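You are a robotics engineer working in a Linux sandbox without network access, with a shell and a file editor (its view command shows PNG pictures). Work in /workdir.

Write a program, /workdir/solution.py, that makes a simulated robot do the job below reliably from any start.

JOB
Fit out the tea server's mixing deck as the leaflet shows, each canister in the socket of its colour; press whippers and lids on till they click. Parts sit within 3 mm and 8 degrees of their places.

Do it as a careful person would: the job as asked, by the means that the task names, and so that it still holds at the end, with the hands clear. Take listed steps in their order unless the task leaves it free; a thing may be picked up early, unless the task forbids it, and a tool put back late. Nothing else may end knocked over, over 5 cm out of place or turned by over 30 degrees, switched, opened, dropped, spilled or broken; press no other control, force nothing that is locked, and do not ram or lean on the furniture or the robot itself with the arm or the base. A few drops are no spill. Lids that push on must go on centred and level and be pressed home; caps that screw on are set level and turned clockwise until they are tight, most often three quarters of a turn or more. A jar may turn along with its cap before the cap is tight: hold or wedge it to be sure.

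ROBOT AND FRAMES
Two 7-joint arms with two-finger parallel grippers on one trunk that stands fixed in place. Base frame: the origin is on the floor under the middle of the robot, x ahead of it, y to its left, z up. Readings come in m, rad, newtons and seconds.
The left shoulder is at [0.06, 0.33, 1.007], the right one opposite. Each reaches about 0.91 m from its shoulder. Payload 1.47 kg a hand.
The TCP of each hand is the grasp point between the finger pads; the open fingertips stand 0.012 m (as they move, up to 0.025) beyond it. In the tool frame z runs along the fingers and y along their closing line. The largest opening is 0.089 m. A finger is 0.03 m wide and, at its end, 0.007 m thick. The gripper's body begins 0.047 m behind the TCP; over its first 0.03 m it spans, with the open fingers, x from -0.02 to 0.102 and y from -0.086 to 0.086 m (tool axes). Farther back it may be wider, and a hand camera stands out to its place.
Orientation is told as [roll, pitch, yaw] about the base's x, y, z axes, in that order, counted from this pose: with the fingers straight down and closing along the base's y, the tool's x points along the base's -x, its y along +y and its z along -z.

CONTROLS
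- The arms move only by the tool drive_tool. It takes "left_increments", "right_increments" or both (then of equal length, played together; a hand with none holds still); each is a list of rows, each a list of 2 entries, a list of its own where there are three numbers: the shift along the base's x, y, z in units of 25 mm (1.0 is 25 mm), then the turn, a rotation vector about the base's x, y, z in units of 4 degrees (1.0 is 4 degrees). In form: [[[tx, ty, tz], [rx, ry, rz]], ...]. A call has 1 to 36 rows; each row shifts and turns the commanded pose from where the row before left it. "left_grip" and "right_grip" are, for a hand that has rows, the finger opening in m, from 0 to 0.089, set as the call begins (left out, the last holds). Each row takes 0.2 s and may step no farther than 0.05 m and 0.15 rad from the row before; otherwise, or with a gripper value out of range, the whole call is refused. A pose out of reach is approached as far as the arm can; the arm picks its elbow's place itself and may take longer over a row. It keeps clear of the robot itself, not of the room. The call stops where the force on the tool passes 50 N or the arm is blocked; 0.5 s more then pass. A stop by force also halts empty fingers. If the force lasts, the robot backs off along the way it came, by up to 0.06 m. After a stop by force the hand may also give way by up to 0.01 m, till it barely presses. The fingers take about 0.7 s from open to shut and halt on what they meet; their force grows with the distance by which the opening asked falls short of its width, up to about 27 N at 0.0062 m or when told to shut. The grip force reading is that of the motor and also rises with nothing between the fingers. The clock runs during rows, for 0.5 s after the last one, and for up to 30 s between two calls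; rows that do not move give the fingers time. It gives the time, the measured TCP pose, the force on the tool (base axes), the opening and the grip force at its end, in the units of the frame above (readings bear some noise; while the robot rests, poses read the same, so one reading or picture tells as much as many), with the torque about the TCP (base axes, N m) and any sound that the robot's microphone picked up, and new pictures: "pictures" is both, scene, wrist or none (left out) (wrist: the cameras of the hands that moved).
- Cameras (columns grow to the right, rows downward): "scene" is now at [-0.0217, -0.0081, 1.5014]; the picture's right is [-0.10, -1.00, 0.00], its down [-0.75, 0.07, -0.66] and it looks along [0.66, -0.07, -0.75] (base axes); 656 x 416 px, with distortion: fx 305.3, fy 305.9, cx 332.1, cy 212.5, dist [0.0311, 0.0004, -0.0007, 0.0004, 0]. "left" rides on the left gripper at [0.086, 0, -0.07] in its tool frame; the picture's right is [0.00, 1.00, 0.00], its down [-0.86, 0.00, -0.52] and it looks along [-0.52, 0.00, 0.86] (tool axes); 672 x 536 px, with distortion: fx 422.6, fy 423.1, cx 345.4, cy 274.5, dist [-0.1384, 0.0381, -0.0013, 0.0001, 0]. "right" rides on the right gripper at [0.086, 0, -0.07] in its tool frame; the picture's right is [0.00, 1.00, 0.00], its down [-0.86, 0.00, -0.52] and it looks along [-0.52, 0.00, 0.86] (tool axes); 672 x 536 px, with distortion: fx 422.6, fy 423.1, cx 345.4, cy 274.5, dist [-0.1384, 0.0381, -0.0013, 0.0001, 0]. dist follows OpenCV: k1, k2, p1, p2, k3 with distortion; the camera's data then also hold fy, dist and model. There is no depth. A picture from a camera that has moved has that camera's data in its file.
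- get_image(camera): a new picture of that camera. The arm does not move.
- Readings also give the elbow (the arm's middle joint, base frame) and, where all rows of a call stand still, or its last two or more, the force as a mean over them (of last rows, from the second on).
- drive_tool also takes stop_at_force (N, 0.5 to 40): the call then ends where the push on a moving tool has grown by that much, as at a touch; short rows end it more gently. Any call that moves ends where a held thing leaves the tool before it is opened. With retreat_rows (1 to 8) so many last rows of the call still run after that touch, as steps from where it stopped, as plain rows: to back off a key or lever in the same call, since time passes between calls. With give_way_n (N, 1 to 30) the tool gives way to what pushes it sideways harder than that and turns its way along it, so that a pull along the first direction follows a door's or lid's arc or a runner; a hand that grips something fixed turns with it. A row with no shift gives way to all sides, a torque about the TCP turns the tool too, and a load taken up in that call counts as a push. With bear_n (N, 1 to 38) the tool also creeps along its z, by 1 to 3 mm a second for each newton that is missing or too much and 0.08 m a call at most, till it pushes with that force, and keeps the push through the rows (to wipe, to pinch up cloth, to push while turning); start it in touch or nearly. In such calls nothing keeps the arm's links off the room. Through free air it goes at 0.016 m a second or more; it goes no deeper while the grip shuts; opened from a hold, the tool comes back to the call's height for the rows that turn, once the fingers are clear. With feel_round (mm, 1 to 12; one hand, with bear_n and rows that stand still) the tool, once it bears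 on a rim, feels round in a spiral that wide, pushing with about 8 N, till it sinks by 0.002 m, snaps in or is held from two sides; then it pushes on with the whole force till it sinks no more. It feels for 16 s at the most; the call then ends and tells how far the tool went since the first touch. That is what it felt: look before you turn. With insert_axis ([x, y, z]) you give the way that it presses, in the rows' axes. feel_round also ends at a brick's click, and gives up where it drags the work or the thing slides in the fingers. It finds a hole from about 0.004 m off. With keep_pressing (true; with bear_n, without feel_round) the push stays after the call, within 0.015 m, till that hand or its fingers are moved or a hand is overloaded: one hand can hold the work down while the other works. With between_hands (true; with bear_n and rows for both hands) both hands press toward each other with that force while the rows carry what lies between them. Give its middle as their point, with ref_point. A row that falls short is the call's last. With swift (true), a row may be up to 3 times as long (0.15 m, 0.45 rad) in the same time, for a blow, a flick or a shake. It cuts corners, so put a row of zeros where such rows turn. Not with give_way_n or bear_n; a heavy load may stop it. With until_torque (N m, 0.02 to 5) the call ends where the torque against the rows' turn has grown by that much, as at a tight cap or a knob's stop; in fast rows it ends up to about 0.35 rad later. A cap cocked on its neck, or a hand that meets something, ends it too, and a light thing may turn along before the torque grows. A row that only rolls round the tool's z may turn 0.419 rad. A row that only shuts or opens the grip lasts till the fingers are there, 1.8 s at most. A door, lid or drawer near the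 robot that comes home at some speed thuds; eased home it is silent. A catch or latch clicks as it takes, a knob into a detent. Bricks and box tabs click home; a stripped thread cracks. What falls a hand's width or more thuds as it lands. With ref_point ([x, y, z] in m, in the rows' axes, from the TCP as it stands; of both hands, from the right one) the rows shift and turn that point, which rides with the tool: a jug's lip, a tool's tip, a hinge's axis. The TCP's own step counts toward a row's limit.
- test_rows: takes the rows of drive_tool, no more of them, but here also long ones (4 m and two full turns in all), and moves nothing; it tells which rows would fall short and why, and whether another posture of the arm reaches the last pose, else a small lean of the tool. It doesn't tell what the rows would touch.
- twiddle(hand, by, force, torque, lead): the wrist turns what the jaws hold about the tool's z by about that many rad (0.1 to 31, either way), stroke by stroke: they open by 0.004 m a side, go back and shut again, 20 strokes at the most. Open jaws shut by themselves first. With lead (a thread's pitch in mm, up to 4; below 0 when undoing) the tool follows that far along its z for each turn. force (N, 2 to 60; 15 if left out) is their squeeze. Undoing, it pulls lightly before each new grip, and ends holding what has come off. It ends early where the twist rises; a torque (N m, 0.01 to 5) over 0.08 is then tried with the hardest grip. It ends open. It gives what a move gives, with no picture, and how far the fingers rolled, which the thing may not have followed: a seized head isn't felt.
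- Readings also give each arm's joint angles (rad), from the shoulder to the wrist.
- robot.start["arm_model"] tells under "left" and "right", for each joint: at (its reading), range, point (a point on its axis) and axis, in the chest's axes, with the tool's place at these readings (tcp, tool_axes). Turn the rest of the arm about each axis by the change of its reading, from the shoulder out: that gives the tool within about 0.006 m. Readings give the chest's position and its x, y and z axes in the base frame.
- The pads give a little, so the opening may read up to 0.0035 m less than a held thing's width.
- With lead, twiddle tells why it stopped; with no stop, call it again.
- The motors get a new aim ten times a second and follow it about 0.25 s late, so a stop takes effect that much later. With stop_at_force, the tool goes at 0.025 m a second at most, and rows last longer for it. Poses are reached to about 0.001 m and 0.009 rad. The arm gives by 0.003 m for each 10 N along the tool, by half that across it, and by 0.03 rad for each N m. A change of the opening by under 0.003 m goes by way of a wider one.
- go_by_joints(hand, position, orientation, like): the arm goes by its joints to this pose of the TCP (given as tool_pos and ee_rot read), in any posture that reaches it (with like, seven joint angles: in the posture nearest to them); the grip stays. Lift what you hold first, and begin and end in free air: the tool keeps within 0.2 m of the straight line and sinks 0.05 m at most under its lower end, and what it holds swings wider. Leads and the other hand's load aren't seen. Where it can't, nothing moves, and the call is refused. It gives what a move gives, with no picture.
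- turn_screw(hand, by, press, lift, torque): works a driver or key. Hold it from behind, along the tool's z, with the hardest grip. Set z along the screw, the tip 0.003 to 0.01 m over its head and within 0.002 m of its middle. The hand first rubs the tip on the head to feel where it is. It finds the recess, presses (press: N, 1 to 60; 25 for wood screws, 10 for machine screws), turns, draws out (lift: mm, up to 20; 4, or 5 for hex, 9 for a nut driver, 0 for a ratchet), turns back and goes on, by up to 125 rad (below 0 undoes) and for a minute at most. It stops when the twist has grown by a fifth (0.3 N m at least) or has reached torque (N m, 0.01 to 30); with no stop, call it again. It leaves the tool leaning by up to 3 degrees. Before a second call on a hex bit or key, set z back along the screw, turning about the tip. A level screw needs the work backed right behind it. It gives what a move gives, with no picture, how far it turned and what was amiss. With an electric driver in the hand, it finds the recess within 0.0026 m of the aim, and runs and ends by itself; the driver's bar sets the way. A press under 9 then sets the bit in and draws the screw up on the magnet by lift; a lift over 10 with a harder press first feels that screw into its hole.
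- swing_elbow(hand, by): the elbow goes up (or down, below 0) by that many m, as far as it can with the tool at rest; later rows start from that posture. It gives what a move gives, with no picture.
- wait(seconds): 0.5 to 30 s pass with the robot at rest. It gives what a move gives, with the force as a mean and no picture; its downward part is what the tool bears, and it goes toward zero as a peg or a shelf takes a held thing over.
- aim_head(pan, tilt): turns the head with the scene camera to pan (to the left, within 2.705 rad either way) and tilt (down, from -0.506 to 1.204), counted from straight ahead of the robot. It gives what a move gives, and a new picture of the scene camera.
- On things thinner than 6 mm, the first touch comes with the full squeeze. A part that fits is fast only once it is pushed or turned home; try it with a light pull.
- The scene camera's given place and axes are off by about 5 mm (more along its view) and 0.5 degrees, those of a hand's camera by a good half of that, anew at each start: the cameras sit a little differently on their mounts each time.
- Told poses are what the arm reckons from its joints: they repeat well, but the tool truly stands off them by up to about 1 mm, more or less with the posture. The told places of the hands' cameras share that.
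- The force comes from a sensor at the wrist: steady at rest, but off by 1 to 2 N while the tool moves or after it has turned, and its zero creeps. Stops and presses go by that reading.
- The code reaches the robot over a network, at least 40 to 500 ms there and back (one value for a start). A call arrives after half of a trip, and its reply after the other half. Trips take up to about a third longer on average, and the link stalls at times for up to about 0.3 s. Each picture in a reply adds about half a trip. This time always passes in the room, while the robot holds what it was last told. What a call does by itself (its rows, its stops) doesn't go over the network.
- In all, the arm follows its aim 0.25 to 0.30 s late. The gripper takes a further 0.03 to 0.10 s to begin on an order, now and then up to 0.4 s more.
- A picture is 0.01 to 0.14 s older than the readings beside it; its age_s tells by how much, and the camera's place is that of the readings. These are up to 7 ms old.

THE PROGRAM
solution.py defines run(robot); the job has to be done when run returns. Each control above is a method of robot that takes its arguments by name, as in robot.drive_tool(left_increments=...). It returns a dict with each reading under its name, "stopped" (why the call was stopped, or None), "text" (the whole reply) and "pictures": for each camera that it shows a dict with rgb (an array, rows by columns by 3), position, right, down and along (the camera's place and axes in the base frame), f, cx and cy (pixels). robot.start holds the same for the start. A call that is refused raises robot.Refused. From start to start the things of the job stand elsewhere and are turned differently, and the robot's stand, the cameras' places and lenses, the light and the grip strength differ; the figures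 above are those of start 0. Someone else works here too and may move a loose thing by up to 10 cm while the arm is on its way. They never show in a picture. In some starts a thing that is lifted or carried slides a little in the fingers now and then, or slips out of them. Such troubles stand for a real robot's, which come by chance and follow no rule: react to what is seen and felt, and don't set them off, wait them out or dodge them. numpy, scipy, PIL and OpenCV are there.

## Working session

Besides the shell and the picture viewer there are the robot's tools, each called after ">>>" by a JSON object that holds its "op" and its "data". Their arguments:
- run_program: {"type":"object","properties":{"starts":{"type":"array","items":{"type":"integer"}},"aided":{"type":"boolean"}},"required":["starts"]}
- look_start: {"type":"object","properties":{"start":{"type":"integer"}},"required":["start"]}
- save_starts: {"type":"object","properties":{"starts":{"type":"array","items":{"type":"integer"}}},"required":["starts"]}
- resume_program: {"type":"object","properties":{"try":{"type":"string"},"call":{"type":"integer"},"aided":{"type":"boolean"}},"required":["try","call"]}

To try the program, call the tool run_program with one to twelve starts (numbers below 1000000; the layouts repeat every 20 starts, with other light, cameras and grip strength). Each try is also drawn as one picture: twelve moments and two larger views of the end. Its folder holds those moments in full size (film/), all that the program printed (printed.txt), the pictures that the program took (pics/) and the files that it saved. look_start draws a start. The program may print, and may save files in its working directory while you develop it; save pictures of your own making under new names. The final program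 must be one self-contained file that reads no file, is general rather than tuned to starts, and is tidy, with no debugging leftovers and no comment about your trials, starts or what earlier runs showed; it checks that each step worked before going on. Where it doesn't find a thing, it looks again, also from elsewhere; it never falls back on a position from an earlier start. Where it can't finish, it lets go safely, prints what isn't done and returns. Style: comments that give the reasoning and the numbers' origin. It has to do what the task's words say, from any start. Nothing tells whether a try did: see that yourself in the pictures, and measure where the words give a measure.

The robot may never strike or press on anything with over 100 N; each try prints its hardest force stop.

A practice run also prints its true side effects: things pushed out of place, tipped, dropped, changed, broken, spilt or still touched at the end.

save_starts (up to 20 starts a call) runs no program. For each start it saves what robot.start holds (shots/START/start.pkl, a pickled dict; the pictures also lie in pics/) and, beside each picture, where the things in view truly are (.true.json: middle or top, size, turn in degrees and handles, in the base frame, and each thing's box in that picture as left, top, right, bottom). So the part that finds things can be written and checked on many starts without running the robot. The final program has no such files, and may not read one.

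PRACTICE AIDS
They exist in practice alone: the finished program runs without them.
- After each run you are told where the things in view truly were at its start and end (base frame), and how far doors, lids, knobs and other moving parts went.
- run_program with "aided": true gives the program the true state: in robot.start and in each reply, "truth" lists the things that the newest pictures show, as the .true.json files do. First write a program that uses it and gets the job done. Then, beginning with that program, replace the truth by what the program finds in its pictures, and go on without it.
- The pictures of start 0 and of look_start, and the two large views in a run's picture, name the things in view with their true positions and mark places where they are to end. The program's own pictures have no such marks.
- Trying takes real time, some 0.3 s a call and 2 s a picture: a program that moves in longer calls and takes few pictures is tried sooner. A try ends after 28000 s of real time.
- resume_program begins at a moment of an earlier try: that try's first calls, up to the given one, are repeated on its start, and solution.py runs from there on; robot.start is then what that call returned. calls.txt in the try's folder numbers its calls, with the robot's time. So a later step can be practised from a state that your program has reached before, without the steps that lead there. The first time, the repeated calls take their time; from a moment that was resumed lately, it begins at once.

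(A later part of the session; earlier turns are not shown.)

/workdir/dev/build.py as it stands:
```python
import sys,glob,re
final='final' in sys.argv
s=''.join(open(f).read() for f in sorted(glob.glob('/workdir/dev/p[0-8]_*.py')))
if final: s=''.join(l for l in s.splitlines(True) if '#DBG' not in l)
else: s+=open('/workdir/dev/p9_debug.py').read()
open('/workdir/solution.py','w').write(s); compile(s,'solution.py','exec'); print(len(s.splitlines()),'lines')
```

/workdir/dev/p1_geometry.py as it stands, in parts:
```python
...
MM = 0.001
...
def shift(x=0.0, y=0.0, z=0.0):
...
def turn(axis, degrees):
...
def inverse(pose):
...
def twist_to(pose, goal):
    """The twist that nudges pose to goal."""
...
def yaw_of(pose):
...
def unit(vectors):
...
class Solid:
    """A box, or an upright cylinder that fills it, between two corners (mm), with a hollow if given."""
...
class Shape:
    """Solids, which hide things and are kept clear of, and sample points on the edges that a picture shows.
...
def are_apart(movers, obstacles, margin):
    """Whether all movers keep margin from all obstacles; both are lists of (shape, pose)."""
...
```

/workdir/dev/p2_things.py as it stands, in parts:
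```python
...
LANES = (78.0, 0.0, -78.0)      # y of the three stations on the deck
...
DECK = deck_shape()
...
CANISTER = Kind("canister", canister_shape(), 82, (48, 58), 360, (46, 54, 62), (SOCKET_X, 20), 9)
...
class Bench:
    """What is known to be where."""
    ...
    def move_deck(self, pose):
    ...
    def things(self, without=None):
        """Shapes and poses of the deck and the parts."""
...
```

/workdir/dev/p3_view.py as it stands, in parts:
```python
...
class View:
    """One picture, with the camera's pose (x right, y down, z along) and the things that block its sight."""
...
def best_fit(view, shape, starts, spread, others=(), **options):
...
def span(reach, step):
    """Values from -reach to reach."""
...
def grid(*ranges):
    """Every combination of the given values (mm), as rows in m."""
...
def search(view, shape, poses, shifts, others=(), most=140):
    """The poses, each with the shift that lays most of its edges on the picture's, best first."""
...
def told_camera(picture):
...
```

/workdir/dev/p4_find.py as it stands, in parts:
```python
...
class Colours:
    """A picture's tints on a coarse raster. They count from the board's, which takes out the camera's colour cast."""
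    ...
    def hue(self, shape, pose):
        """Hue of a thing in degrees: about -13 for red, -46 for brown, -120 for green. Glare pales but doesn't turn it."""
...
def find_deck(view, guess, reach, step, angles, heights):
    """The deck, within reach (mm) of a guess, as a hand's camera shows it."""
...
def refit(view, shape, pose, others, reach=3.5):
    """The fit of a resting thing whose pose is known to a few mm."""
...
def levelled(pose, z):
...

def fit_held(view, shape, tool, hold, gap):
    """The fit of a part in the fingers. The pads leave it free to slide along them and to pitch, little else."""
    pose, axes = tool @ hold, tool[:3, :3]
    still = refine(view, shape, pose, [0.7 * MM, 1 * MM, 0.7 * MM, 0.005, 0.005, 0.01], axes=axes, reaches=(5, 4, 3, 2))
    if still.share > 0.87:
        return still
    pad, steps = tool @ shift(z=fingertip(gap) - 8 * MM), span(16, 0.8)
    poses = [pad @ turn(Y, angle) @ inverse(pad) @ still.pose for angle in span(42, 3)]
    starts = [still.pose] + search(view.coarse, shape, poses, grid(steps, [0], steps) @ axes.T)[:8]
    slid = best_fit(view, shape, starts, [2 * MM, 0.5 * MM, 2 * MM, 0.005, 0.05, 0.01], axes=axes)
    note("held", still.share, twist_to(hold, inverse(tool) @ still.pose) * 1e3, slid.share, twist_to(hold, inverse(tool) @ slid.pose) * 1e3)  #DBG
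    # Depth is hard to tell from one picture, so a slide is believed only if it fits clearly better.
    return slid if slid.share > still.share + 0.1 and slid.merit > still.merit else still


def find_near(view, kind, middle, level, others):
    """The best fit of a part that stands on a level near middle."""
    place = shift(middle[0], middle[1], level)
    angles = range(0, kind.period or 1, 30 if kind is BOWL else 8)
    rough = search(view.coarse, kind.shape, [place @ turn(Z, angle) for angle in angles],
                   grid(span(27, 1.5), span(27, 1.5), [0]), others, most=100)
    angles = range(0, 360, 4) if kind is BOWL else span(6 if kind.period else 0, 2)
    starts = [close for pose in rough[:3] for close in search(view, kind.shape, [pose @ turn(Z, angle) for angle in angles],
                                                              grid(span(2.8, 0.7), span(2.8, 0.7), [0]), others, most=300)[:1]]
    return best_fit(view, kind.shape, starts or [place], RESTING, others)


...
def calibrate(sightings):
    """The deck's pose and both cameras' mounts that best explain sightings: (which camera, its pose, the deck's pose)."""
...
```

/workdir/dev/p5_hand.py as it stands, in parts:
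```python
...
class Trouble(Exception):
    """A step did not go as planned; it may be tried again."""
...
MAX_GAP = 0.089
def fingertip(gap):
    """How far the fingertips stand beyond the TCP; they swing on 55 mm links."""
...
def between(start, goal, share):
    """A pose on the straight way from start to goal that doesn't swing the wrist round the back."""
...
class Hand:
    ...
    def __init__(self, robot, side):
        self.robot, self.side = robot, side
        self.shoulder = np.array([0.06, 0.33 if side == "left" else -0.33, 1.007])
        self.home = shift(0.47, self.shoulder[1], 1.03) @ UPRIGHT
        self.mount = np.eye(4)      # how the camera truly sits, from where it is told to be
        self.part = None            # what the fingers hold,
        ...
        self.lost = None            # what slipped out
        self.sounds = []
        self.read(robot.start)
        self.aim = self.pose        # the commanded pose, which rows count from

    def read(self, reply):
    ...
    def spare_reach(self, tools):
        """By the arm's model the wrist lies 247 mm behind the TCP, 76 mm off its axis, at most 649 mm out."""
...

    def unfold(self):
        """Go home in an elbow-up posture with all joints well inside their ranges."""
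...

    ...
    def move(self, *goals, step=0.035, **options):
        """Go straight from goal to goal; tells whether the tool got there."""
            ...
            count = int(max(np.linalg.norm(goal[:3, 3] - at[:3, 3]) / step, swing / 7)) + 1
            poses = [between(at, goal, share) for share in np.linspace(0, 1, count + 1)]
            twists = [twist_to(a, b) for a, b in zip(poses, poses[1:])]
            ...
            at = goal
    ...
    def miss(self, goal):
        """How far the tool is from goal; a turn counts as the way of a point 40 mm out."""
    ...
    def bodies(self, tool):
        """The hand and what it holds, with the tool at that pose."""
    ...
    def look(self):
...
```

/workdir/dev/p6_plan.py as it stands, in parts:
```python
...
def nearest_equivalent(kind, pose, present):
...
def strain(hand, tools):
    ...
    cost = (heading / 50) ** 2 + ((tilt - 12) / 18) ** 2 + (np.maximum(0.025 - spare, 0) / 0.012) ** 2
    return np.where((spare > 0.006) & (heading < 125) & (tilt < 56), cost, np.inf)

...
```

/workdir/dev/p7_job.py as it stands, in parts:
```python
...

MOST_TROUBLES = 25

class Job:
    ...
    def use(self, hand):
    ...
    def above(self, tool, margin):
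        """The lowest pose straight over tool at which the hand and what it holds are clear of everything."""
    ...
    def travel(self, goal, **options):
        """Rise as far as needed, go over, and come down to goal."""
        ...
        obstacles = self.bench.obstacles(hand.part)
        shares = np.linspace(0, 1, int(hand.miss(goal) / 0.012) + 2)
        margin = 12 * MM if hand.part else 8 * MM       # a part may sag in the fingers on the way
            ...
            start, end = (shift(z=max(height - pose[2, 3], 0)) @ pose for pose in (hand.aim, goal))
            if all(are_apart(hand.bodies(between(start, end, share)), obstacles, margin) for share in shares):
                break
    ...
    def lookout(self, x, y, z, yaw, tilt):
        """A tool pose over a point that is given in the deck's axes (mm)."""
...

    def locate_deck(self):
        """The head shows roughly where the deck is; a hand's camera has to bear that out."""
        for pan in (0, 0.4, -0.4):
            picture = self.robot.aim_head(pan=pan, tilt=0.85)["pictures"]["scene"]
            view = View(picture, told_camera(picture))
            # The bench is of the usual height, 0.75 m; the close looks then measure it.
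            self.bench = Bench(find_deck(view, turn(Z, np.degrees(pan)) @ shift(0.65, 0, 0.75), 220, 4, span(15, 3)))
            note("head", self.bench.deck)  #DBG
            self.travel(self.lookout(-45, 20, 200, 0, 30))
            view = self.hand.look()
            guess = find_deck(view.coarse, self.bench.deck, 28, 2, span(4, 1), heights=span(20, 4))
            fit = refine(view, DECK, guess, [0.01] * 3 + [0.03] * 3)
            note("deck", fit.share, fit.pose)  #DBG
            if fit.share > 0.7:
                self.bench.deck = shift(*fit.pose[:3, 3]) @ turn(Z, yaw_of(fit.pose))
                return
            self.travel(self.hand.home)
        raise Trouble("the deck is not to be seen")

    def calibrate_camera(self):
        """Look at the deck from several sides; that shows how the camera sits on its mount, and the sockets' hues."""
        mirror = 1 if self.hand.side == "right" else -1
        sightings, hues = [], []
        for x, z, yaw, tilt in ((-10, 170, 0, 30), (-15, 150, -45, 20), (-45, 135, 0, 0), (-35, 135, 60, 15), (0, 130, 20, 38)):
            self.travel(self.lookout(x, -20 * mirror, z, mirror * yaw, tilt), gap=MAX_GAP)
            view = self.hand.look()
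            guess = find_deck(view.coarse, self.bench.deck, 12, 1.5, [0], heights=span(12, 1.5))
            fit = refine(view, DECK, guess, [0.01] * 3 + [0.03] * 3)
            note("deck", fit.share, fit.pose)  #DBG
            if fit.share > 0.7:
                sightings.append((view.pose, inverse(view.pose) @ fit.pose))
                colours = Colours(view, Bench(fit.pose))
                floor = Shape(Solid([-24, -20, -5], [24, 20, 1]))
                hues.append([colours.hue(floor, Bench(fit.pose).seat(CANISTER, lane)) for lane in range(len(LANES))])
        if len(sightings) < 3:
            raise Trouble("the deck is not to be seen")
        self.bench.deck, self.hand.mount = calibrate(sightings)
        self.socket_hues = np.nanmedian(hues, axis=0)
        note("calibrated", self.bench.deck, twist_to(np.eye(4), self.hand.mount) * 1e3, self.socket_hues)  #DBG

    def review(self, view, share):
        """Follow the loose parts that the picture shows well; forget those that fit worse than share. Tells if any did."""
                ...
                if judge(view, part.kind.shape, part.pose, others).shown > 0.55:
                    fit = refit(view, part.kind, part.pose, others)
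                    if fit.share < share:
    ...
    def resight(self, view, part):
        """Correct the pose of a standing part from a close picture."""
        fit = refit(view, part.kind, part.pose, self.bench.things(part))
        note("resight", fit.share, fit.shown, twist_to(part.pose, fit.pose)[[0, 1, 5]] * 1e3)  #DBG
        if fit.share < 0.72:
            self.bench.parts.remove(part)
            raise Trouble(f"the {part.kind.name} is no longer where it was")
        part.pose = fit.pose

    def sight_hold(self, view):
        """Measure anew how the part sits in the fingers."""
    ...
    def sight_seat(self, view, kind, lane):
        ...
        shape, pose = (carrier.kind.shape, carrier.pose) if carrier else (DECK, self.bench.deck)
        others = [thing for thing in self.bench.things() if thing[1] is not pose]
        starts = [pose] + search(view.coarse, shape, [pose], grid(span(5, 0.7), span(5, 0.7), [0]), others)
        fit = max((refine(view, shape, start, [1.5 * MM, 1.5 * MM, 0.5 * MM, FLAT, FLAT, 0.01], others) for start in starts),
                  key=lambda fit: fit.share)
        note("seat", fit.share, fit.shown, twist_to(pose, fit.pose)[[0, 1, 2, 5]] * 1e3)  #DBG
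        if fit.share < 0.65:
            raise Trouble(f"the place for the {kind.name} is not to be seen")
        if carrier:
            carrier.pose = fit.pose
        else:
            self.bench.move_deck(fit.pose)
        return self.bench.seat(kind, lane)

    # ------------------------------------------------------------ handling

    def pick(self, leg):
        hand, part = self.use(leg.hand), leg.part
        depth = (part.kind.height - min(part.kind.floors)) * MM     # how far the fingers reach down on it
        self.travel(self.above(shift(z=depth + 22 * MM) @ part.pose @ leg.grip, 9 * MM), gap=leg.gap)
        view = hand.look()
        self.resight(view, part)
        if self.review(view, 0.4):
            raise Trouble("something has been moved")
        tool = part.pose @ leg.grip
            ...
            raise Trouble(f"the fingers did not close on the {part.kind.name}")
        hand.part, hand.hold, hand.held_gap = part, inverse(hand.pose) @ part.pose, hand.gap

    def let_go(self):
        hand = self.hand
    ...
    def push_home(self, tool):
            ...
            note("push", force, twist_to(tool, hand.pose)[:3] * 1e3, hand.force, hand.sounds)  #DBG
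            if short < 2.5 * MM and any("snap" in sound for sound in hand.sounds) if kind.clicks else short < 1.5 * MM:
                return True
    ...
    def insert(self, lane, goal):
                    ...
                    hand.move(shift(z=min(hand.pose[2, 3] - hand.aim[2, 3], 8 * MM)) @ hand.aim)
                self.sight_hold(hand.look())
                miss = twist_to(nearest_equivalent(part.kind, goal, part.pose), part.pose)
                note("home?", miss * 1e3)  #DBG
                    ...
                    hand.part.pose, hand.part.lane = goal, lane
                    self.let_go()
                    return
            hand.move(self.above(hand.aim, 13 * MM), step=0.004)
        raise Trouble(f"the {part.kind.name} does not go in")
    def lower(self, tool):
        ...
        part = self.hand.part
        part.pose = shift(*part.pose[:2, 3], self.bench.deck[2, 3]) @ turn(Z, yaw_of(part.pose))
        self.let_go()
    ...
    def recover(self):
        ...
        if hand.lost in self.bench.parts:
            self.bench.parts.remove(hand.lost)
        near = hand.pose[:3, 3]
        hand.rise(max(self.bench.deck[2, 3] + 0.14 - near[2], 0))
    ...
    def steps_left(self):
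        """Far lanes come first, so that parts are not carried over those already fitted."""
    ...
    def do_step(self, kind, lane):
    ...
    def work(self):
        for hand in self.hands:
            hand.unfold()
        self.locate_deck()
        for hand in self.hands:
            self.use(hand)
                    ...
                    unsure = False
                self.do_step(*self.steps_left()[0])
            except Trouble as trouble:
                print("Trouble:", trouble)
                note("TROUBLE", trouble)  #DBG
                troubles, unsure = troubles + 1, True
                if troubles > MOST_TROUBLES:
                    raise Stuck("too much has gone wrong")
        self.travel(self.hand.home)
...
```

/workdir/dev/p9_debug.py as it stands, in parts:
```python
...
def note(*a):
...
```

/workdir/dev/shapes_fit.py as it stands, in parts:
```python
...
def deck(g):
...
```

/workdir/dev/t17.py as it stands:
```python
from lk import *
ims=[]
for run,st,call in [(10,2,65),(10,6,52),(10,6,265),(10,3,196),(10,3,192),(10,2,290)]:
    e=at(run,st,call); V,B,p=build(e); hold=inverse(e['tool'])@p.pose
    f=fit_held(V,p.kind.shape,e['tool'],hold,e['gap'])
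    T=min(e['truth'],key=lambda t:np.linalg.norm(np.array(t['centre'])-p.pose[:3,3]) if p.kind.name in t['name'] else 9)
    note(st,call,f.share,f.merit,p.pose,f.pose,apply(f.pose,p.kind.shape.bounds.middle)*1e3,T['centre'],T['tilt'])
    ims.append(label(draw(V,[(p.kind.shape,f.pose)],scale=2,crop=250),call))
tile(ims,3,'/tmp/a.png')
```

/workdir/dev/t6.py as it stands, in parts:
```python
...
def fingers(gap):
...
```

```bash
cd /workdir/dev && cat > ed.py <<'E'
def sub(f,a,b):
    s=open(f).read(); assert s.count(a)==1,(f,s.count(a),a); open(f,'w').write(s.replace(a,b))
def cut(f,a,b,new):
    "replace from the start of a up to the start of b"
    s=open(f).read(); i=s.index(a); j=s.index(b,i+1) if b else len(s); open(f,'w').write(s[:i]+new+s[j:])
E
python3 - <<'E'
from ed import *
cut('p4_find.py','def fit_held(','def find_near(','''def fit_held(view, shape, tool, hold, gap):
    """The fit of a part in the fingers. The pads leave it free to slide along them and to pitch, little else."""
    pose, axes = tool @ hold, tool[:3, :3]
    starts = [pose] + search(view.coarse, shape, [pose], grid(span(3, 0.6), span(3, 0.6), [0]) @ axes.T)
    still = best_fit(view, shape, starts, [1 * MM, 1 * MM, 1 * MM, 0.005, 0.005, 0.01], axes=axes, reaches=(5, 4, 3, 2))
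    if still.share > 0.85:
        return still
    pad = tool @ shift(z=fingertip(gap) - 8 * MM)
    poses = [pad @ turn(Y, angle) @ inverse(pad) @ pose for angle in span(36, 3)]
    starts = search(view.coarse, shape, poses, grid(span(14, 0.9), span(2, 0.9), 6 + span(12, 1.2)) @ axes.T, most=100)
    slid = best_fit(view, shape, [still.pose] + starts[:8], [2 * MM, 0.5 * MM, 2 * MM, 0.005, 0.05, 0.01], axes=axes)
    note("held", still.share, twist_to(hold, inverse(tool) @ still.pose) * 1e3, slid.share, twist_to(hold, inverse(tool) @ slid.pose) * 1e3)  #DBG
    # Depth is hard to tell from one picture, so a slide is believed only if it fits clearly better.
    return slid if slid.share > still.share + 0.1 and slid.merit > still.merit else still


''')
sub('p5_hand.py',"""        self.sounds = []
""","""        self.sounds = []
        self.mishaps = []           # tool poses at which the present step went wrong
""")
sub('p5_hand.py',"""    def unfold(self):""",'''    def way(self, start, goal, count):
        """Poses from start to goal: the straight way, drawn toward the shoulder where it would leave the arm's reach."""
        poses = np.array([between(start, goal, share) for share in np.linspace(0, 1, count + 1)])
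        spare = self.spare_reach(poses)
        lacking = np.maximum(min(spare[0], spare[-1], 0.015) - spare, 0)
        poses[:, :2, 3] += 1.1 * lacking[:, None] * unit(self.shoulder[:2] - poses[:, :2, 3])
        return poses

    def unfold(self):''')
sub('p5_hand.py',"poses = [between(at, goal, share) for share in np.linspace(0, 1, count + 1)]","poses = self.way(at, goal, count)")
sub('p6_plan.py',"""    return np.where((spare > 0.006)""","""    for mishap in hand.mishaps:     # what failed once is tried from a different angle
        same = (tools[..., :3, :3] * mishap[:3, :3]).sum((-1, -2)) > 1 + 2 * np.cos(np.radians(8))
        cost = cost + 1.5 * (same & (np.linalg.norm(tools[..., :3, 3] - mishap[:3, 3], axis=-1) < 0.07))
    return np.where((spare > 0.006)""")
f='p7_job.py'
sub(f,"shares = np.linspace(0, 1, int(hand.miss(goal) / 0.012) + 2)","count = int(hand.miss(goal) / 0.012) + 1")
sub(f,"if all(are_apart(hand.bodies(between(start, end, share)), obstacles, margin) for share in shares):","if all(are_apart(hand.bodies(tool), obstacles, margin) for tool in hand.way(start, end, count)):")
cut(f,"    def locate_deck(","    def review(",'''    def locate_deck(self):
        """The head shows roughly where the deck is; a hand's camera has to bear that out."""
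        for pan in (0, 0.4, -0.4):
            picture = self.robot.aim_head(pan=pan, tilt=0.85)["pictures"]["scene"]
            # The bench is of the usual height, 0.75 m; the close looks then measure it.
            guesses = [turn(Z, np.degrees(pan)) @ shift(0.65, 0, 0.75) @ turn(Z, angle) for angle in span(15, 3)]
            guess = search(View(picture, told_camera(picture)), DECK, guesses, grid(span(220, 4), span(220, 4), [0]))[0]
            self.bench = Bench(guess)
            note("head", self.bench.deck)  #DBG
            self.travel(self.lookout(-45, 20, 200, 0, 30))
            fit = find_deck(self.hand.look(), guess, 28, 2, span(4, 1), span(20, 4))
            note("deck", fit.share, fit.pose)  #DBG
            if fit.share > 0.8:
                self.bench.deck = levelled(fit.pose, fit.pose[2, 3])
                return
            self.travel(self.hand.home)
        raise Trouble("the deck is not to be seen")

    def calibrate_cameras(self):
        """Look at the deck from several sides; that shows how the cameras sit on their mounts, and the sockets' hues."""
        sightings, hues = [], []
        socket_floor = Shape(Solid([-24, -20, -5], [24, 20, 1]))
        for which, mirror in enumerate((-1, 1)):
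            self.use(self.hands[which])
            for x, z, yaw, tilt in ((-10, 170, 0, 30), (-15, 150, -45, 20), (-45, 135, 0, 0), (-35, 135, 60, 15), (0, 130, 20, 38)):
                self.travel(self.lookout(x, -20 * mirror, z, mirror * yaw, tilt), gap=MAX_GAP)
                view = self.hand.look()
                fit = find_deck(view, self.bench.deck, 14, 1.5, [0], span(14, 2))
                note("deck", fit.share, fit.pose)  #DBG
                if fit.share > 0.85:
                    sightings.append((which, view.pose, fit.pose))
                    colours = Colours(view, Bench(fit.pose))
                    hues.append([colours.hue(socket_floor, Bench(fit.pose).seat(CANISTER, lane)) for lane in range(len(LANES))])
            if sum(sighting[0] == which for sighting in sightings) < 3:
                raise Trouble("the deck is not to be seen")
        self.bench.deck, mounts = calibrate(sightings)
        for hand, mount in zip(self.hands, mounts):
            hand.mount = mount
        self.socket_hues = np.nanmedian(hues, axis=0)
        note("calibrated", self.bench.deck, *[twist_to(np.eye(4), m) * 1e3 for m in mounts], self.socket_hues)  #DBG

''')
sub(f,"fit = refit(view, part.kind, part.pose, others)","fit = refit(view, part.kind.shape, part.pose, others)")
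sub(f,"fit = refit(view, part.kind, part.pose, self.bench.things(part))","fit = refit(view, part.kind.shape, part.pose, self.bench.things(part))")
sub(f,"twist_to(part.pose, fit.pose)[[0, 1, 5]] * 1e3)  #DBG","twist_to(part.pose, fit.pose)[[0, 1, 2, 5]] * 1e3)  #DBG")
sub(f,"""            raise Trouble(f"the {part.kind.name} is no longer where it was")
        part.pose = fit.pose""","""            raise Trouble(f"the {part.kind.name} is no longer where it was")
        part.pose = levelled(fit.pose, part.pose[2, 3])""")
cut(f,"        starts = [pose] + search(view.coarse, shape, [pose], grid(span(5","        note(\"seat\"","        fit = refit(view, shape, pose, others, reach=5)\n")
cut(f,"""        if carrier:
            carrier.pose = fit.pose""","    # ------------------------------------------------------------ handling",'''        if carrier:
            carrier.pose = levelled(fit.pose, pose[2, 3])
        else:
            self.bench.move_deck(levelled(fit.pose, pose[2, 3]))
        # Near the place the fit is at its best, so it counts there, with the lean that it shows taken out.
        seat = fit.pose @ inverse(pose) @ seat
        return levelled(seat, (seat[2, 3] + self.bench.seat(kind, lane)[2, 3]) / 2)

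    def check_seat(self, view, part, lane):
        """A part counts as fitted once a picture shows it in its place with the fingers off it."""
        seat = nearest_equivalent(part.kind, self.bench.seat(part.kind, lane), part.pose)
        fit = refit(view, part.kind.shape, seat, self.bench.things(part), reach=2.2)
        note("check", fit.share, fit.shown, twist_to(seat, fit.pose) * 1e3)  #DBG
        part.pose, part.lane = levelled(fit.pose, seat[2, 3]), lane

''')
sub(f,"""        others = [thing for thing in self.bench.things() if thing[1] is not pose]
""","""        others, seat = [thing for thing in self.bench.things() if thing[1] is not pose], self.bench.seat(kind, lane)
""")
sub(f,"""        hand.part, hand.hold, hand.held_gap = part, inverse(hand.pose) @ part.pose, hand.gap
""","""        hand.part, hand.hold, hand.held_gap = part, inverse(hand.pose) @ part.pose, hand.gap
        hand.hold[1, 3] = inverse(leg.grip)[1, 3]       # the fingers centre it
""")
sub(f,"if short < 2.5 * MM and any(\"snap\" in sound for sound in hand.sounds) if kind.clicks else short < 1.5 * MM:","if short < 2.8 * MM and (not kind.clicks or any(\"snap\" in sound for sound in hand.sounds)):")
cut(f,"                self.sight_hold(hand.look())\n                miss =","            hand.move(self.above(hand.aim, 13","""                self.let_go()
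                return self.check_seat(hand.look(), part, lane)
""")
sub(f,"part.pose = shift(*part.pose[:2, 3], self.bench.deck[2, 3]) @ turn(Z, yaw_of(part.pose))","part.pose = levelled(part.pose, self.bench.deck[2, 3])")
sub(f,"""        for hand in self.hands:
            self.use(hand)
            self.calibrate_camera()
""","""        self.calibrate_cameras()
""")
sub(f,"""                self.do_step(*self.steps_left()[0])
""","""                self.do_step(*self.steps_left()[0])
                for hand in self.hands:
                    hand.mishaps.clear()
""")
sub(f,"""                troubles, unsure = troubles + 1, True
""","""                troubles, unsure = troubles + 1, True
                self.hand.mishaps.append(self.hand.aim)
""")
sub(f,"MOST_TROUBLES = 25","MOST_TROUBLES = 6")
sub(f,"""            self.bench.parts.remove(hand.lost)
""","""            self.bench.parts.remove(hand.lost)
""")
E
python3 build.py && python3 t17.py | cut -c1-170
```

```text
1412 lines
  0    0 2 65 0.92 35.62 <652.1 -105.4 803.3 y-0.8 l0.2> <651.4 -107.2 803.0 y-0.8 l0.3> [642.8 -107.0 820.0] [0.642, -0.106, 0.821] 0
  0    0 6 52 0.88 31.32 <653.8 -52.9 803.6 y-1.2 l0.0> <653.3 -54.9 803.7 y-1.2 l0.1> [644.8 -54.7 820.8] [0.643, -0.053, 0.822] 0
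  0    0 6 265 0.93 31.01 <734.1 24.5 845.6 y-0.4 l0.1> <733.6 24.6 844.7 y-0.2 l0.0> [733.6 24.6 852.6] [0.733, 0.025, 0.854] 0
  0    0 3 196 1.00 36.35 <732.0 69.3 845.8 y178.4 l0.3> <732.2 70.3 845.3 y178.5 l0.2> [732.2 70.3 853.3] [0.733, 0.071, 0.854] 0
  0    0 3 192 0.99 34.42 <732.8 70.6 863.7 y178.6 l0.2> <732.3 68.3 863.7 y178.6 l0.2> [732.3 68.3 871.6] [0.733, 0.07, 0.872] 0
  0    0 2 290 0.95 31.80 <730.7 -105.8 864.8 y179.2 l0.1> <728.7 -106.5 863.8 y179.3 l0.1> [728.7 -106.5 871.7] [0.728, -0.105, 0.872] 0
```

>>> {"op": "run_program", "data": {"starts": [4,9,10,11,12,13,15,16], "aided": true}}

```text
start 4: the program ran to its end; ended at 414 s after 235 calls; force stops 0; side effects: none; picture: runs/011_start4/film.png
truly, at the start (base frame, m): mixing deck middle [0.685, -0.033, 0.77], turned -89.0 degrees; mixing bowl middle [0.568, -0.208, 0.767], turned -89.0 degrees; blue funnel middle [0.661, -0.206, 0.76], turned -89.0 degrees; green canister middle [0.58, 0.215, 0.791], turned -89.0 degrees; mixing bowl middle [0.569, -0.29, 0.767], turned -89.0 degrees; blue funnel middle [0.662, -0.288, 0.76], turned -89.0 degrees; brown canister middle [0.578, 0.297, 0.791], turned -89.0 degrees; mixing bowl middle [0.571, -0.372, 0.767], turned -89.0 degrees; blue funnel middle [0.664, -0.37, 0.76], turned -89.0 degrees; red canister middle [0.581, 0.133, 0.791], turned -89.0 degrees; yellow whipper middle [0.732, -0.204, 0.769], turned -89.0 degrees; canister lid middle [0.717, 0.135, 0.758], turned -89.0 degrees; yellow whipper middle [0.733, -0.286, 0.769], turned -89.0 degrees; canister lid middle [0.715, 0.217, 0.758], turned -89.0 degrees; yellow whipper middle [0.735, -0.368, 0.769], turned -89.0 degrees; canister lid middle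 [0.713, 0.299, 0.758], turned -89.0 degrees
truly, at the end (base frame, m): mixing deck middle [0.685, -0.033, 0.77], turned -89.0 degrees; mixing bowl middle [0.638, 0.044, 0.787], turned -91.0 degrees; blue funnel middle [0.647, 0.043, 0.808], turned -88.0 degrees; green canister middle [0.701, 0.045, 0.811], turned -89.0 degrees; mixing bowl middle [0.64, -0.034, 0.787], turned -89.0 degrees; blue funnel middle [0.649, -0.033, 0.808], turned -88.0 degrees; brown canister middle [0.702, -0.032, 0.811], turned -89.0 degrees; mixing bowl middle [0.641, -0.112, 0.787], turned -89.0 degrees; blue funnel middle [0.649, -0.111, 0.808], turned -87.0 degrees; red canister middle [0.703, -0.11, 0.811], turned -89.0 degrees; yellow whipper middle [0.647, 0.044, 0.795], turned -87.0 degrees; canister lid middle [0.729, -0.11, 0.854], turned -89.0 degrees; yellow whipper middle [0.648, -0.034, 0.795], turned -88.0 degrees; canister lid middle [0.726, 0.045, 0.854], turned -88.0 degrees; yellow whipper middle [0.65, -0.112, 0.795], turned -87.0 degrees; canister lid middle [0.728, -0.032, 0.854], turned -89.0 degrees
Done.

start 9: the program ran to its end; ended at 476 s after 241 calls; force stops 0; side effects: none; picture: runs/011_start9/film.png
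truly, at the start (base frame, m): mixing deck middle [0.684, -0.01, 0.77], turned -89.0 degrees; mixing bowl middle [0.565, -0.184, 0.767], turned -89.0 degrees; blue funnel middle [0.658, -0.183, 0.76], turned -89.0 degrees; green canister middle [0.579, 0.238, 0.791], turned -89.0 degrees; mixing bowl middle [0.566, -0.266, 0.767], turned -89.0 degrees; blue funnel middle [0.659, -0.265, 0.76], turned -89.0 degrees; brown canister middle [0.578, 0.32, 0.791], turned -89.0 degrees; mixing bowl middle [0.568, -0.348, 0.767], turned -89.0 degrees; blue funnel middle [0.661, -0.347, 0.76], turned -89.0 degrees; red canister middle [0.581, 0.156, 0.791], turned -89.0 degrees; yellow whipper middle [0.729, -0.181, 0.769], turned -89.0 degrees; canister lid middle [0.716, 0.158, 0.758], turned -89.0 degrees; yellow whipper middle [0.73, -0.263, 0.769], turned -89.0 degrees; canister lid middle [0.715, 0.24, 0.758], turned -89.0 degrees; yellow whipper middle [0.732, -0.345, 0.769], turned -89.0 degrees; canister lid middle [0.714, 0.322, 0.758], turned -89.0 degrees
truly, at the end (base frame, m): mixing deck middle [0.684, -0.01, 0.77], turned -89.0 degrees; mixing bowl middle [0.636, 0.067, 0.787], turned -89.0 degrees; blue funnel middle [0.645, 0.067, 0.808], turned -90.0 degrees; green canister middle [0.7, 0.067, 0.811], turned -89.0 degrees; mixing bowl middle [0.638, -0.011, 0.787], turned -89.0 degrees; blue funnel middle [0.648, -0.01, 0.808], turned -88.0 degrees; brown canister middle [0.7, -0.01, 0.811], turned -88.0 degrees; mixing bowl middle [0.639, -0.089, 0.787], turned -88.0 degrees; blue funnel middle [0.649, -0.089, 0.808], turned -88.0 degrees; red canister middle [0.701, -0.087, 0.811], turned -89.0 degrees; yellow whipper middle [0.646, 0.067, 0.795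], turned -103.0 degrees; canister lid middle [0.726, -0.087, 0.854], turned -89.0 degrees; canister lid middle [0.725, 0.068, 0.854], turned -89.0 degrees; canister lid middle [0.725, -0.01, 0.854], turned -88.0 degrees
Trouble: something has been moved
Done.

start 10: the program ran to its end; ended at 505 s after 257 calls; force stops 0; side effects: none; picture: runs/011_start10/film.png
truly, at the start (base frame, m): mixing deck middle [0.682, -0.055, 0.77], turned -90.0 degrees; mixing bowl middle [0.562, -0.228, 0.767], turned -90.0 degrees; blue funnel middle [0.655, -0.227, 0.76], turned -90.0 degrees; green canister middle [0.579, 0.195, 0.791], turned -90.0 degrees; mixing bowl middle [0.563, -0.309, 0.767], turned -90.0 degrees; blue funnel middle [0.656, -0.309, 0.76], turned -90.0 degrees; brown canister middle [0.578, 0.277, 0.791], turned -90.0 degrees; mixing bowl middle [0.563, -0.391, 0.767], turned -90.0 degrees; blue funnel middle [0.656, -0.391, 0.76], turned -90.0 degrees; red canister middle [0.58, 0.113, 0.791], turned -90.0 degrees; yellow whipper middle [0.726, -0.226, 0.769], turned -90.0 degrees; canister lid middle [0.715, 0.114, 0.758], turned -90.0 degrees; yellow whipper middle [0.727, -0.308, 0.769], turned -90.0 degrees; canister lid middle [0.715, 0.196, 0.758], turned -90.0 degrees; yellow whipper middle [0.727, -0.39, 0.769], turned -90.0 degrees; canister lid middle [0.714, 0.278, 0.758], turned -90.0 degrees
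truly, at the end (base frame, m): mixing deck middle [0.682, -0.055, 0.77], turned -90.0 degrees; mixing bowl middle [0.636, 0.023, 0.787], turned -89.0 degrees; blue funnel middle [0.645, 0.023, 0.808], turned -97.0 degrees; green canister middle [0.698, 0.024, 0.811], turned -89.0 degrees; mixing bowl middle [0.636, -0.056, 0.787], turned -86.0 degrees; blue funnel middle [0.646, -0.056, 0.808], turned -89.0 degrees; brown canister middle [0.699, -0.054, 0.811], turned -90.0 degrees; mixing bowl middle [0.636, -0.133, 0.787], turned -89.0 degrees; blue funnel middle [0.646, -0.134, 0.808], turned -89.0 degrees; red canister middle [0.699, -0.132, 0.811], turned -89.0 degrees; yellow whipper middle [0.644, 0.023, 0.795], turned -76.0 degrees; canister lid middle [0.725, -0.132, 0.854], turned -89.0 degrees; canister lid middle [0.724, 0.025, 0.854], turned -90.0 degrees; yellow whipper middle [0.645, -0.133, 0.795], turned -89.0 degrees; canister lid middle [0.724, -0.054, 0.854], turned -90.0 degrees; beige work board middle [0.682, -0.055, 0.745], turned -90.0 degrees
Trouble: something has been moved
Trouble: the place for the canister is not to be seen
Done.

start 11: the program ran to its end; ended at 505 s after 272 calls; force stops 0; side effects: none; picture: runs/011_start11/film.png
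truly, at the start (base frame, m): mixing deck middle [0.692, -0.01, 0.77], turned -91.0 degrees; mixing bowl middle [0.569, -0.181, 0.767], turned -91.0 degrees; blue funnel middle [0.662, -0.182, 0.76], turned -91.0 degrees; green canister middle [0.594, 0.241, 0.791], turned -91.0 degrees; mixing bowl middle [0.568, -0.263, 0.767], turned -91.0 degrees; blue funnel middle [0.661, -0.264, 0.76], turned -91.0 degrees; brown canister middle [0.595, 0.323, 0.791], turned -91.0 degrees; mixing bowl middle [0.567, -0.345, 0.767], turned -91.0 degrees; blue funnel middle [0.66, -0.346, 0.76], turned -91.0 degrees; red canister middle [0.593, 0.159, 0.791], turned -91.0 degrees; yellow whipper middle [0.733, -0.183, 0.769], turned -91.0 degrees; canister lid middle [0.729, 0.157, 0.758], turned -91.0 degrees; yellow whipper middle [0.732, -0.265, 0.769], turned -91.0 degrees; canister lid middle [0.73, 0.239, 0.758], turned -91.0 degrees; yellow whipper middle [0.731, -0.347, 0.769], turned -91.0 degrees; canister lid middle [0.731, 0.321, 0.758], turned -91.0 degrees
truly, at the end (base frame, m): mixing deck middle [0.692, -0.01, 0.77], turned -91.0 degrees; mixing bowl middle [0.647, 0.068, 0.787], turned -91.0 degrees; blue funnel middle [0.657, 0.068, 0.808], turned -91.0 degrees; green canister middle [0.71, 0.068, 0.811], turned -91.0 degrees; mixing bowl middle [0.646, -0.01, 0.787], turned -90.0 degrees; blue funnel middle [0.655, -0.01, 0.808], turned -91.0 degrees; brown canister middle [0.709, -0.01, 0.811], turned -91.0 degrees; mixing bowl middle [0.646, -0.086, 0.787], turned -100.0 degrees; blue funnel middle [0.655, -0.088, 0.808], turned -92.0 degrees; red canister middle [0.708, -0.088, 0.811], turned -91.0 degrees; yellow whipper middle [0.656, 0.068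, 0.795], turned -92.0 degrees; canister lid middle [0.733, -0.088, 0.854], turned -91.0 degrees; yellow whipper middle [0.655, -0.01, 0.795], turned -91.0 degrees; canister lid middle [0.735, 0.068, 0.854], turned -90.0 degrees; yellow whipper middle [0.654, -0.088, 0.795], turned -92.0 degrees; canister lid middle [0.735, -0.01, 0.854], turned -92.0 degrees
Trouble: the bowl does not go in
Done.

start 12: the program ran to its end; ended at 194 s after 104 calls; force stops 0; side effects: none; picture: runs/011_start12/film.png
truly, at the start (base frame, m): mixing deck middle [0.69, -0.051, 0.77], turned -90.0 degrees; mixing bowl middle [0.568, -0.222, 0.767], turned -90.0 degrees; blue funnel middle [0.661, -0.223, 0.76], turned -90.0 degrees; green canister middle [0.59, 0.199, 0.791], turned -90.0 degrees; mixing bowl middle [0.568, -0.304, 0.767], turned -90.0 degrees; blue funnel middle [0.661, -0.305, 0.76], turned -90.0 degrees; brown canister middle [0.591, 0.281, 0.791], turned -90.0 degrees; mixing bowl middle [0.568, -0.386, 0.767], turned -90.0 degrees; blue funnel middle [0.661, -0.387, 0.76], turned -90.0 degrees; red canister middle [0.59, 0.117, 0.791], turned -90.0 degrees; yellow whipper middle [0.732, -0.223, 0.769], turned -90.0 degrees; canister lid middle [0.726, 0.117, 0.758], turned -90.0 degrees; yellow whipper middle [0.732, -0.305, 0.769], turned -90.0 degrees; canister lid middle [0.726, 0.199, 0.758], turned -90.0 degrees; yellow whipper middle [0.732, -0.387, 0.769], turned -90.0 degrees; canister lid middle [0.726, 0.281, 0.758], turned -90.0 degrees
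truly, at the end (base frame, m): mixing deck middle [0.69, -0.051, 0.77], turned -90.0 degrees; mixing bowl middle [0.644, 0.027, 0.787], turned -90.0 degrees; blue funnel middle [0.661, -0.223, 0.76], turned -90.0 degrees; green canister middle [0.59, 0.199, 0.791], turned -90.0 degrees; mixing bowl middle [0.644, -0.051, 0.787], turned -88.0 degrees; blue funnel middle [0.661, -0.305, 0.76], turned -90.0 degrees; brown canister middle [0.591, 0.281, 0.791], turned -90.0 degrees; mixing bowl middle [0.644, -0.13, 0.787], turned -84.0 degrees; blue funnel middle [0.661, -0.387, 0.76], turned -90.0 degrees; red canister middle [0.59, 0.117, 0.791], turned -90.0 degrees; yellow whipper middle [0.709, -0.052, 0.783], turned -95.0 degrees; canister lid middle [0.726, 0.117, 0.758], turned -90.0 degrees; yellow whipper middle [0.732, -0.305, 0.769], turned -90.0 degrees; canister lid middle [0.726, 0.199, 0.758], turned -90.0 degrees; yellow whipper middle [0.732, -0.387, 0.769], turned -90.0 degrees; canister lid middle [0.726, 0.281, 0.758], turned -90.0 degrees
Trouble: the whipper slipped out of the right hand
Stopped: not to be found: whipper
Not done: whipper 1, whipper 2, whipper 3, funnel 1, funnel 2, funnel 3, canister 3, canister 2, canister 1, lid 1, lid 2, lid 3

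start 13: the program ran to its end; ended at 486 s after 257 calls; force stops 0; side effects: none; picture: runs/011_start13/film.png
truly, at the start (base frame, m): mixing deck middle [0.693, -0.035, 0.77], turned -91.0 degrees; mixing bowl middle [0.57, -0.206, 0.767], turned -91.0 degrees; blue funnel middle [0.663, -0.207, 0.76], turned -91.0 degrees; green canister middle [0.596, 0.216, 0.791], turned -91.0 degrees; mixing bowl middle [0.569, -0.288, 0.767], turned -91.0 degrees; blue funnel middle [0.662, -0.289, 0.76], turned -91.0 degrees; brown canister middle [0.597, 0.298, 0.791], turned -91.0 degrees; mixing bowl middle [0.568, -0.37, 0.767], turned -91.0 degrees; blue funnel middle [0.661, -0.371, 0.76], turned -91.0 degrees; red canister middle [0.595, 0.134, 0.791], turned -91.0 degrees; yellow whipper middle [0.734, -0.208, 0.769], turned -91.0 degrees; canister lid middle [0.73, 0.132, 0.758], turned -91.0 degrees; yellow whipper middle [0.733, -0.29, 0.769], turned -91.0 degrees; canister lid middle [0.731, 0.214, 0.758], turned -91.0 degrees; yellow whipper middle [0.732, -0.372, 0.769], turned -91.0 degrees; canister lid middle [0.732, 0.296, 0.758], turned -91.0 degrees
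truly, at the end (base frame, m): mixing deck middle [0.693, -0.035, 0.77], turned -91.0 degrees; mixing bowl middle [0.649, 0.044, 0.787], turned -91.0 degrees; blue funnel middle [0.658, 0.044, 0.808], turned -91.0 degrees; green canister middle [0.711, 0.043, 0.811], turned -91.0 degrees; mixing bowl middle [0.647, -0.035, 0.787], turned -90.0 degrees; blue funnel middle [0.656, -0.035, 0.808], turned -91.0 degrees; brown canister middle [0.71, -0.035, 0.811], turned -90.0 degrees; mixing bowl middle [0.647, -0.113, 0.787], turned -91.0 degrees; blue funnel middle [0.656, -0.114, 0.808], turned -92.0 degrees; red canister middle [0.709, -0.113, 0.811], turned -91.0 degrees; yellow whipper middle [0.657, 0.043, 0.795], turned -91.0 degrees; canister lid middle [0.735, -0.113, 0.854], turned -91.0 degrees; yellow whipper middle [0.656, -0.035, 0.795], turned -92.0 degrees; canister lid middle [0.737, 0.042, 0.854], turned -91.0 degrees; yellow whipper middle [0.655, -0.113, 0.795], turned -91.0 degrees; canister lid middle [0.736, -0.036, 0.854], turned -90.0 degrees
Trouble: the place for the canister is not to be seen
Done.

start 15: the program ran to its end; ended at 554 s after 302 calls; force stops 0; side effects: none; picture: runs/011_start15/film.png
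truly, at the start (base frame, m): mixing deck middle [0.683, -0.037, 0.77], turned -91.0 degrees; mixing bowl middle [0.56, -0.207, 0.767], turned -91.0 degrees; blue funnel middle [0.653, -0.208, 0.76], turned -91.0 degrees; green canister middle [0.586, 0.215, 0.791], turned -91.0 degrees; mixing bowl middle [0.558, -0.289, 0.767], turned -91.0 degrees; blue funnel middle [0.651, -0.29, 0.76], turned -91.0 degrees; brown canister middle [0.588, 0.297, 0.791], turned -91.0 degrees; mixing bowl middle [0.557, -0.371, 0.767], turned -91.0 degrees; blue funnel middle [0.65, -0.372, 0.76], turned -91.0 degrees; red canister middle [0.585, 0.133, 0.791], turned -91.0 degrees; yellow whipper middle [0.724, -0.209, 0.769], turned -91.0 degrees; canister lid middle [0.721, 0.131, 0.758], turned -91.0 degrees; yellow whipper middle [0.722, -0.291, 0.769], turned -91.0 degrees; canister lid middle [0.722, 0.213, 0.758], turned -91.0 degrees; yellow whipper middle [0.721, -0.373, 0.769], turned -91.0 degrees; canister lid middle [0.723, 0.295, 0.758], turned -91.0 degrees
truly, at the end (base frame, m): mixing deck middle [0.683, -0.037, 0.77], turned -91.0 degrees; mixing bowl middle [0.639, 0.042, 0.787], turned -90.0 degrees; blue funnel middle [0.648, 0.042, 0.808], turned -92.0 degrees; green canister middle [0.7, 0.042, 0.811], turned -91.0 degrees; mixing bowl middle [0.637, -0.036, 0.787], turned -91.0 degrees; blue funnel middle [0.647, -0.037, 0.808], turned -92.0 degrees; brown canister middle [0.7, -0.036, 0.811], turned -91.0 degrees; mixing bowl middle [0.637, -0.114, 0.787], turned -92.0 degrees; blue funnel middle [0.646, -0.115, 0.808], turned -92.0 degrees; red canister middle [0.699, -0.115, 0.811], turned -91.0 degrees; yellow whipper middle [0.647, 0.042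, 0.795], turned -92.0 degrees; canister lid middle [0.725, -0.037, 0.854], turned 89.0 degrees; yellow whipper middle [0.646, -0.036, 0.795], turned -92.0 degrees; canister lid middle [0.726, 0.042, 0.854], turned -91.0 degrees; yellow whipper middle [0.645, -0.114, 0.795], turned -92.0 degrees; canister lid middle [0.723, 0.295, 0.758], turned -91.0 degrees
Trouble: the bowl has slid too far in the fingers
Trouble: the whipper has slid too far in the fingers
Trouble: the whipper has slid too far in the fingers
Trouble: the right hand did not get there (out of reach)
Trouble: the right hand did not get there (out of reach)
Trouble: there is no way to take hold of the lid
Trouble: there is no way to take hold of the lid
Stopped: too much has gone wrong
Not done: lid 3

start 16: the program ran to its end; ended at 455 s after 250 calls; force stops 0; side effects: none; picture: runs/011_start16/film.png
truly, at the start (base frame, m): mixing deck middle [0.686, -0.004, 0.77], turned -90.0 degrees; mixing bowl middle [0.565, -0.175, 0.767], turned -90.0 degrees; blue funnel middle [0.658, -0.176, 0.76], turned -90.0 degrees; green canister middle [0.587, 0.247, 0.791], turned -90.0 degrees; mixing bowl middle [0.564, -0.257, 0.767], turned -90.0 degrees; blue funnel middle [0.657, -0.258, 0.76], turned -90.0 degrees; brown canister middle [0.587, 0.329, 0.791], turned -90.0 degrees; mixing bowl middle [0.564, -0.339, 0.767], turned -90.0 degrees; blue funnel middle [0.657, -0.34, 0.76], turned -90.0 degrees; red canister middle [0.587, 0.165, 0.791], turned -90.0 degrees; yellow whipper middle [0.729, -0.176, 0.769], turned -90.0 degrees; canister lid middle [0.722, 0.164, 0.758], turned -90.0 degrees; yellow whipper middle [0.728, -0.258, 0.769], turned -90.0 degrees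; canister lid middle [0.723, 0.246, 0.758], turned -90.0 degrees; yellow whipper middle [0.728, -0.34, 0.769], turned -90.0 degrees; canister lid middle [0.723, 0.328, 0.758], turned -90.0 degrees
truly, at the end (base frame, m): mixing deck middle [0.686, -0.004, 0.77], turned -90.0 degrees; mixing bowl middle [0.641, 0.074, 0.787], turned -90.0 degrees; blue funnel middle [0.65, 0.074, 0.808], turned -90.0 degrees; green canister middle [0.704, 0.074, 0.811], turned -90.0 degrees; mixing bowl middle [0.641, -0.004, 0.787], turned -90.0 degrees; blue funnel middle [0.65, -0.003, 0.808], turned -90.0 degrees; brown canister middle [0.704, -0.004, 0.811], turned -90.0 degrees; mixing bowl middle [0.641, -0.082, 0.787], turned -90.0 degrees; blue funnel middle [0.65, -0.081, 0.808], turned -90.0 degrees; red canister middle [0.703, -0.081, 0.811], turned -90.0 degrees; yellow whipper middle [0.65, 0.075, 0.795], turned -91.0 degrees; canister lid middle [0.728, -0.081, 0.854], turned -90.0 degrees; yellow whipper middle [0.649, -0.003, 0.795], turned -91.0 degrees; canister lid middle [0.729, 0.074, 0.854], turned -90.0 degrees; yellow whipper middle [0.649, -0.081, 0.795], turned -90.0 degrees; canister lid middle [0.729, -0.004, 0.854], turned -90.0 degrees
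Trouble: the place for the canister is not to be seen
Done.
```

```bash
cd /workdir && cat > dev/sm.py <<'E'
"""odd lines of the logs of a run number"""
import re,glob,sys
for f in sorted(glob.glob(f'/workdir/runs/{int(sys.argv[1]):03d}_*/log.txt')):
    st=f.split('start')[1].split('/')[0]
    if len(sys.argv)>2 and st not in sys.argv[2:]: continue
    cur=''; print('#',st)
    for l in open(f):
        l=l.rstrip(); w=l.split()
        if len(w)<3: continue
        if w[2]=='==': cur=' '.join(w[3:6])
        odd=False
        m=re.search(r' (hold|check) (\S+) (\S+) \[(.*)\]',l)
        if m:
            v=list(map(float,m[4].split()))
            odd=max(map(abs,v[:3]))>2.2 or max(map(abs,v[3:]))>25 or float(m[2])<.75
        if w[2] in('resight','seat') and float(w[3])<.75: odd=True
        if w[2]=='!!' and 'snap' not in l or w[2] in('TROUBLE','gone','TRUE','STAGED'): odd=True
        if odd: print(' ',cur,'|',l[:150])
E
python3 dev/sm.py 11
```

```text
# 10
  bowl 1 right |  47  101 gone funnel 0.08 0.86 <655.3 -226.8 750.2 y-0.0 l0.0>
  bowl 1 right |  47  101 TROUBLE something has been moved
  canister 0 left | 184  356 seat 0.53 0.19 [0.5 -0.0 0.1 -1.3]
  canister 0 left | 184  356 TROUBLE the place for the canister is not to be seen
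# 11
  bowl 2 right |  81  158 TROUBLE the bowl does not go in
  bowl 2 right |  88  170 gone lid 0.70 0.70 <729.7 156.6 750.1 y179.5 l0.0>
  whipper 1 right | 131  251 check 0.72 0.80 [-0.5 0.0 0.5 2.0 -0.9 0.0]
  lid 1 left | 241  442 hold 0.92 0.73 [-1.1 1.3 2.0 0.3 -26.0 -3.9]
# 12
  whipper 0 right |  77  147 !! None stopped in row 15 (right hand): the held thing left the tool; the commanded pose is now the measured one
  whipper 0 right |  77  147 TROUBLE the whipper slipped out of the right hand
  whipper 0 right |  80  149 TRUE [0.709, -0.052, 0.783] y-5 t112 z[0.761, 0.806] [0.732, -0.305, 0.769] y0 t0 z[0.75, 0.789] [0.732, -0.387, 0.769] y0 t0 z[0.75, 0.789]
  whipper 0 right |  86  163 TRUE [0.709, -0.052, 0.783] y-5 t112 z[0.761, 0.806] [0.732, -0.305, 0.769] y0 t0 z[0.75, 0.789] [0.732, -0.387, 0.769] y0 t0 z[0.75, 0.789]
  whipper 0 right |  92  176 TRUE [0.709, -0.052, 0.783] y-5 t112 z[0.761, 0.806] [0.732, -0.305, 0.769] y0 t0 z[0.75, 0.789] [0.732, -0.387, 0.769] y0 t0 z[0.75, 0.789]
  whipper 0 right | 100  188 TRUE [0.709, -0.052, 0.783] y-5 t112 z[0.761, 0.806] [0.732, -0.305, 0.769] y0 t0 z[0.75, 0.789] [0.732, -0.387, 0.769] y0 t0 z[0.75, 0.789]
  whipper 0 right | 102  190 TRUE [0.709, -0.052, 0.783] y-5 t112 z[0.761, 0.806] [0.732, -0.305, 0.769] y0 t0 z[0.75, 0.789] [0.732, -0.387, 0.769] y0 t0 z[0.75, 0.789]
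  whipper 0 right | 104  193 TRUE [0.709, -0.052, 0.783] y-5 t112 z[0.761, 0.806] [0.732, -0.305, 0.769] y0 t0 z[0.75, 0.789] [0.732, -0.387, 0.769] y0 t0 z[0.75, 0.789]
# 13
  canister 0 left | 183  338 seat 0.53 0.20 [0.3 0.5 0.3 -7.3]
  canister 0 left | 183  338 TROUBLE the place for the canister is not to be seen
  canister 0 right | 198  370 seat 0.71 0.18 [0.3 0.4 0.0 -7.0]
# 15
  bowl 0 right |  39   82 hold 0.85 0.69 [2.6 -0.6 9.9 -5.0 263.8 1.1]
  bowl 0 right |  39   82 TROUBLE the bowl has slid too far in the fingers
  bowl 0 right |  47  101 gone lid 0.57 0.60 <723.1 293.7 750.3 y-0.8 l0.0>
  whipper 1 right | 106  205 hold 0.87 0.60 [2.8 -0.3 -5.6 -1.7 -97.0 -1.7]
  whipper 1 right | 106  205 TROUBLE the whipper has slid too far in the fingers
  whipper 2 right | 134  257 hold 0.84 0.62 [2.9 -0.2 -6.0 -0.5 -103.0 -0.5]
  whipper 2 right | 134  257 TROUBLE the whipper has slid too far in the fingers
  canister 2 right | 197  363 TROUBLE the right hand did not get there (out of reach)
  canister 2 right | 200  366 gone lid 0.64 0.70 <722.8 293.4 750.3 y178.9 l0.0>
  canister 2 right | 203  374 TROUBLE the right hand did not get there (out of reach)
  lid 0 left | 254  469 hold 0.96 0.71 [2.8 2.3 0.6 -0.8 1.0 12.6]
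  lid 1 right | 279  526 hold 0.95 0.72 [4.2 1.7 -3.0 -1.6 91.0 8.3]
  lid 1 right | 291  540 hold 0.95 0.74 [-4.1 -2.0 3.9 -1.1 -90.0 -4.3]
  lid 1 right | 299  550 TROUBLE there is no way to take hold of the lid
  lid 1 right | 302  553 TROUBLE there is no way to take hold of the lid
# 16
  whipper 1 right |  90  174 hold 0.74 0.56 [-0.3 -0.1 0.1 -0.8 -0.7 -0.5]
  canister 1 left | 167  305 seat 0.71 0.32 [0.5 0.3 0.2 -1.3]
  canister 0 left | 180  326 seat 0.59 0.19 [-0.1 -0.1 0.1 -0.3]
  canister 0 left | 180  326 TROUBLE the place for the canister is not to be seen
  canister 0 left | 194  351 seat 0.69 0.18 [0.0 -0.1 -0.0 0.6]
# 4
# 9
  whipper 0 right |  72  151 gone funnel 0.07 0.88 <656.7 -181.4 750.4 y0.0 l0.0>
  whipper 0 right |  72  151 TROUBLE something has been moved
```

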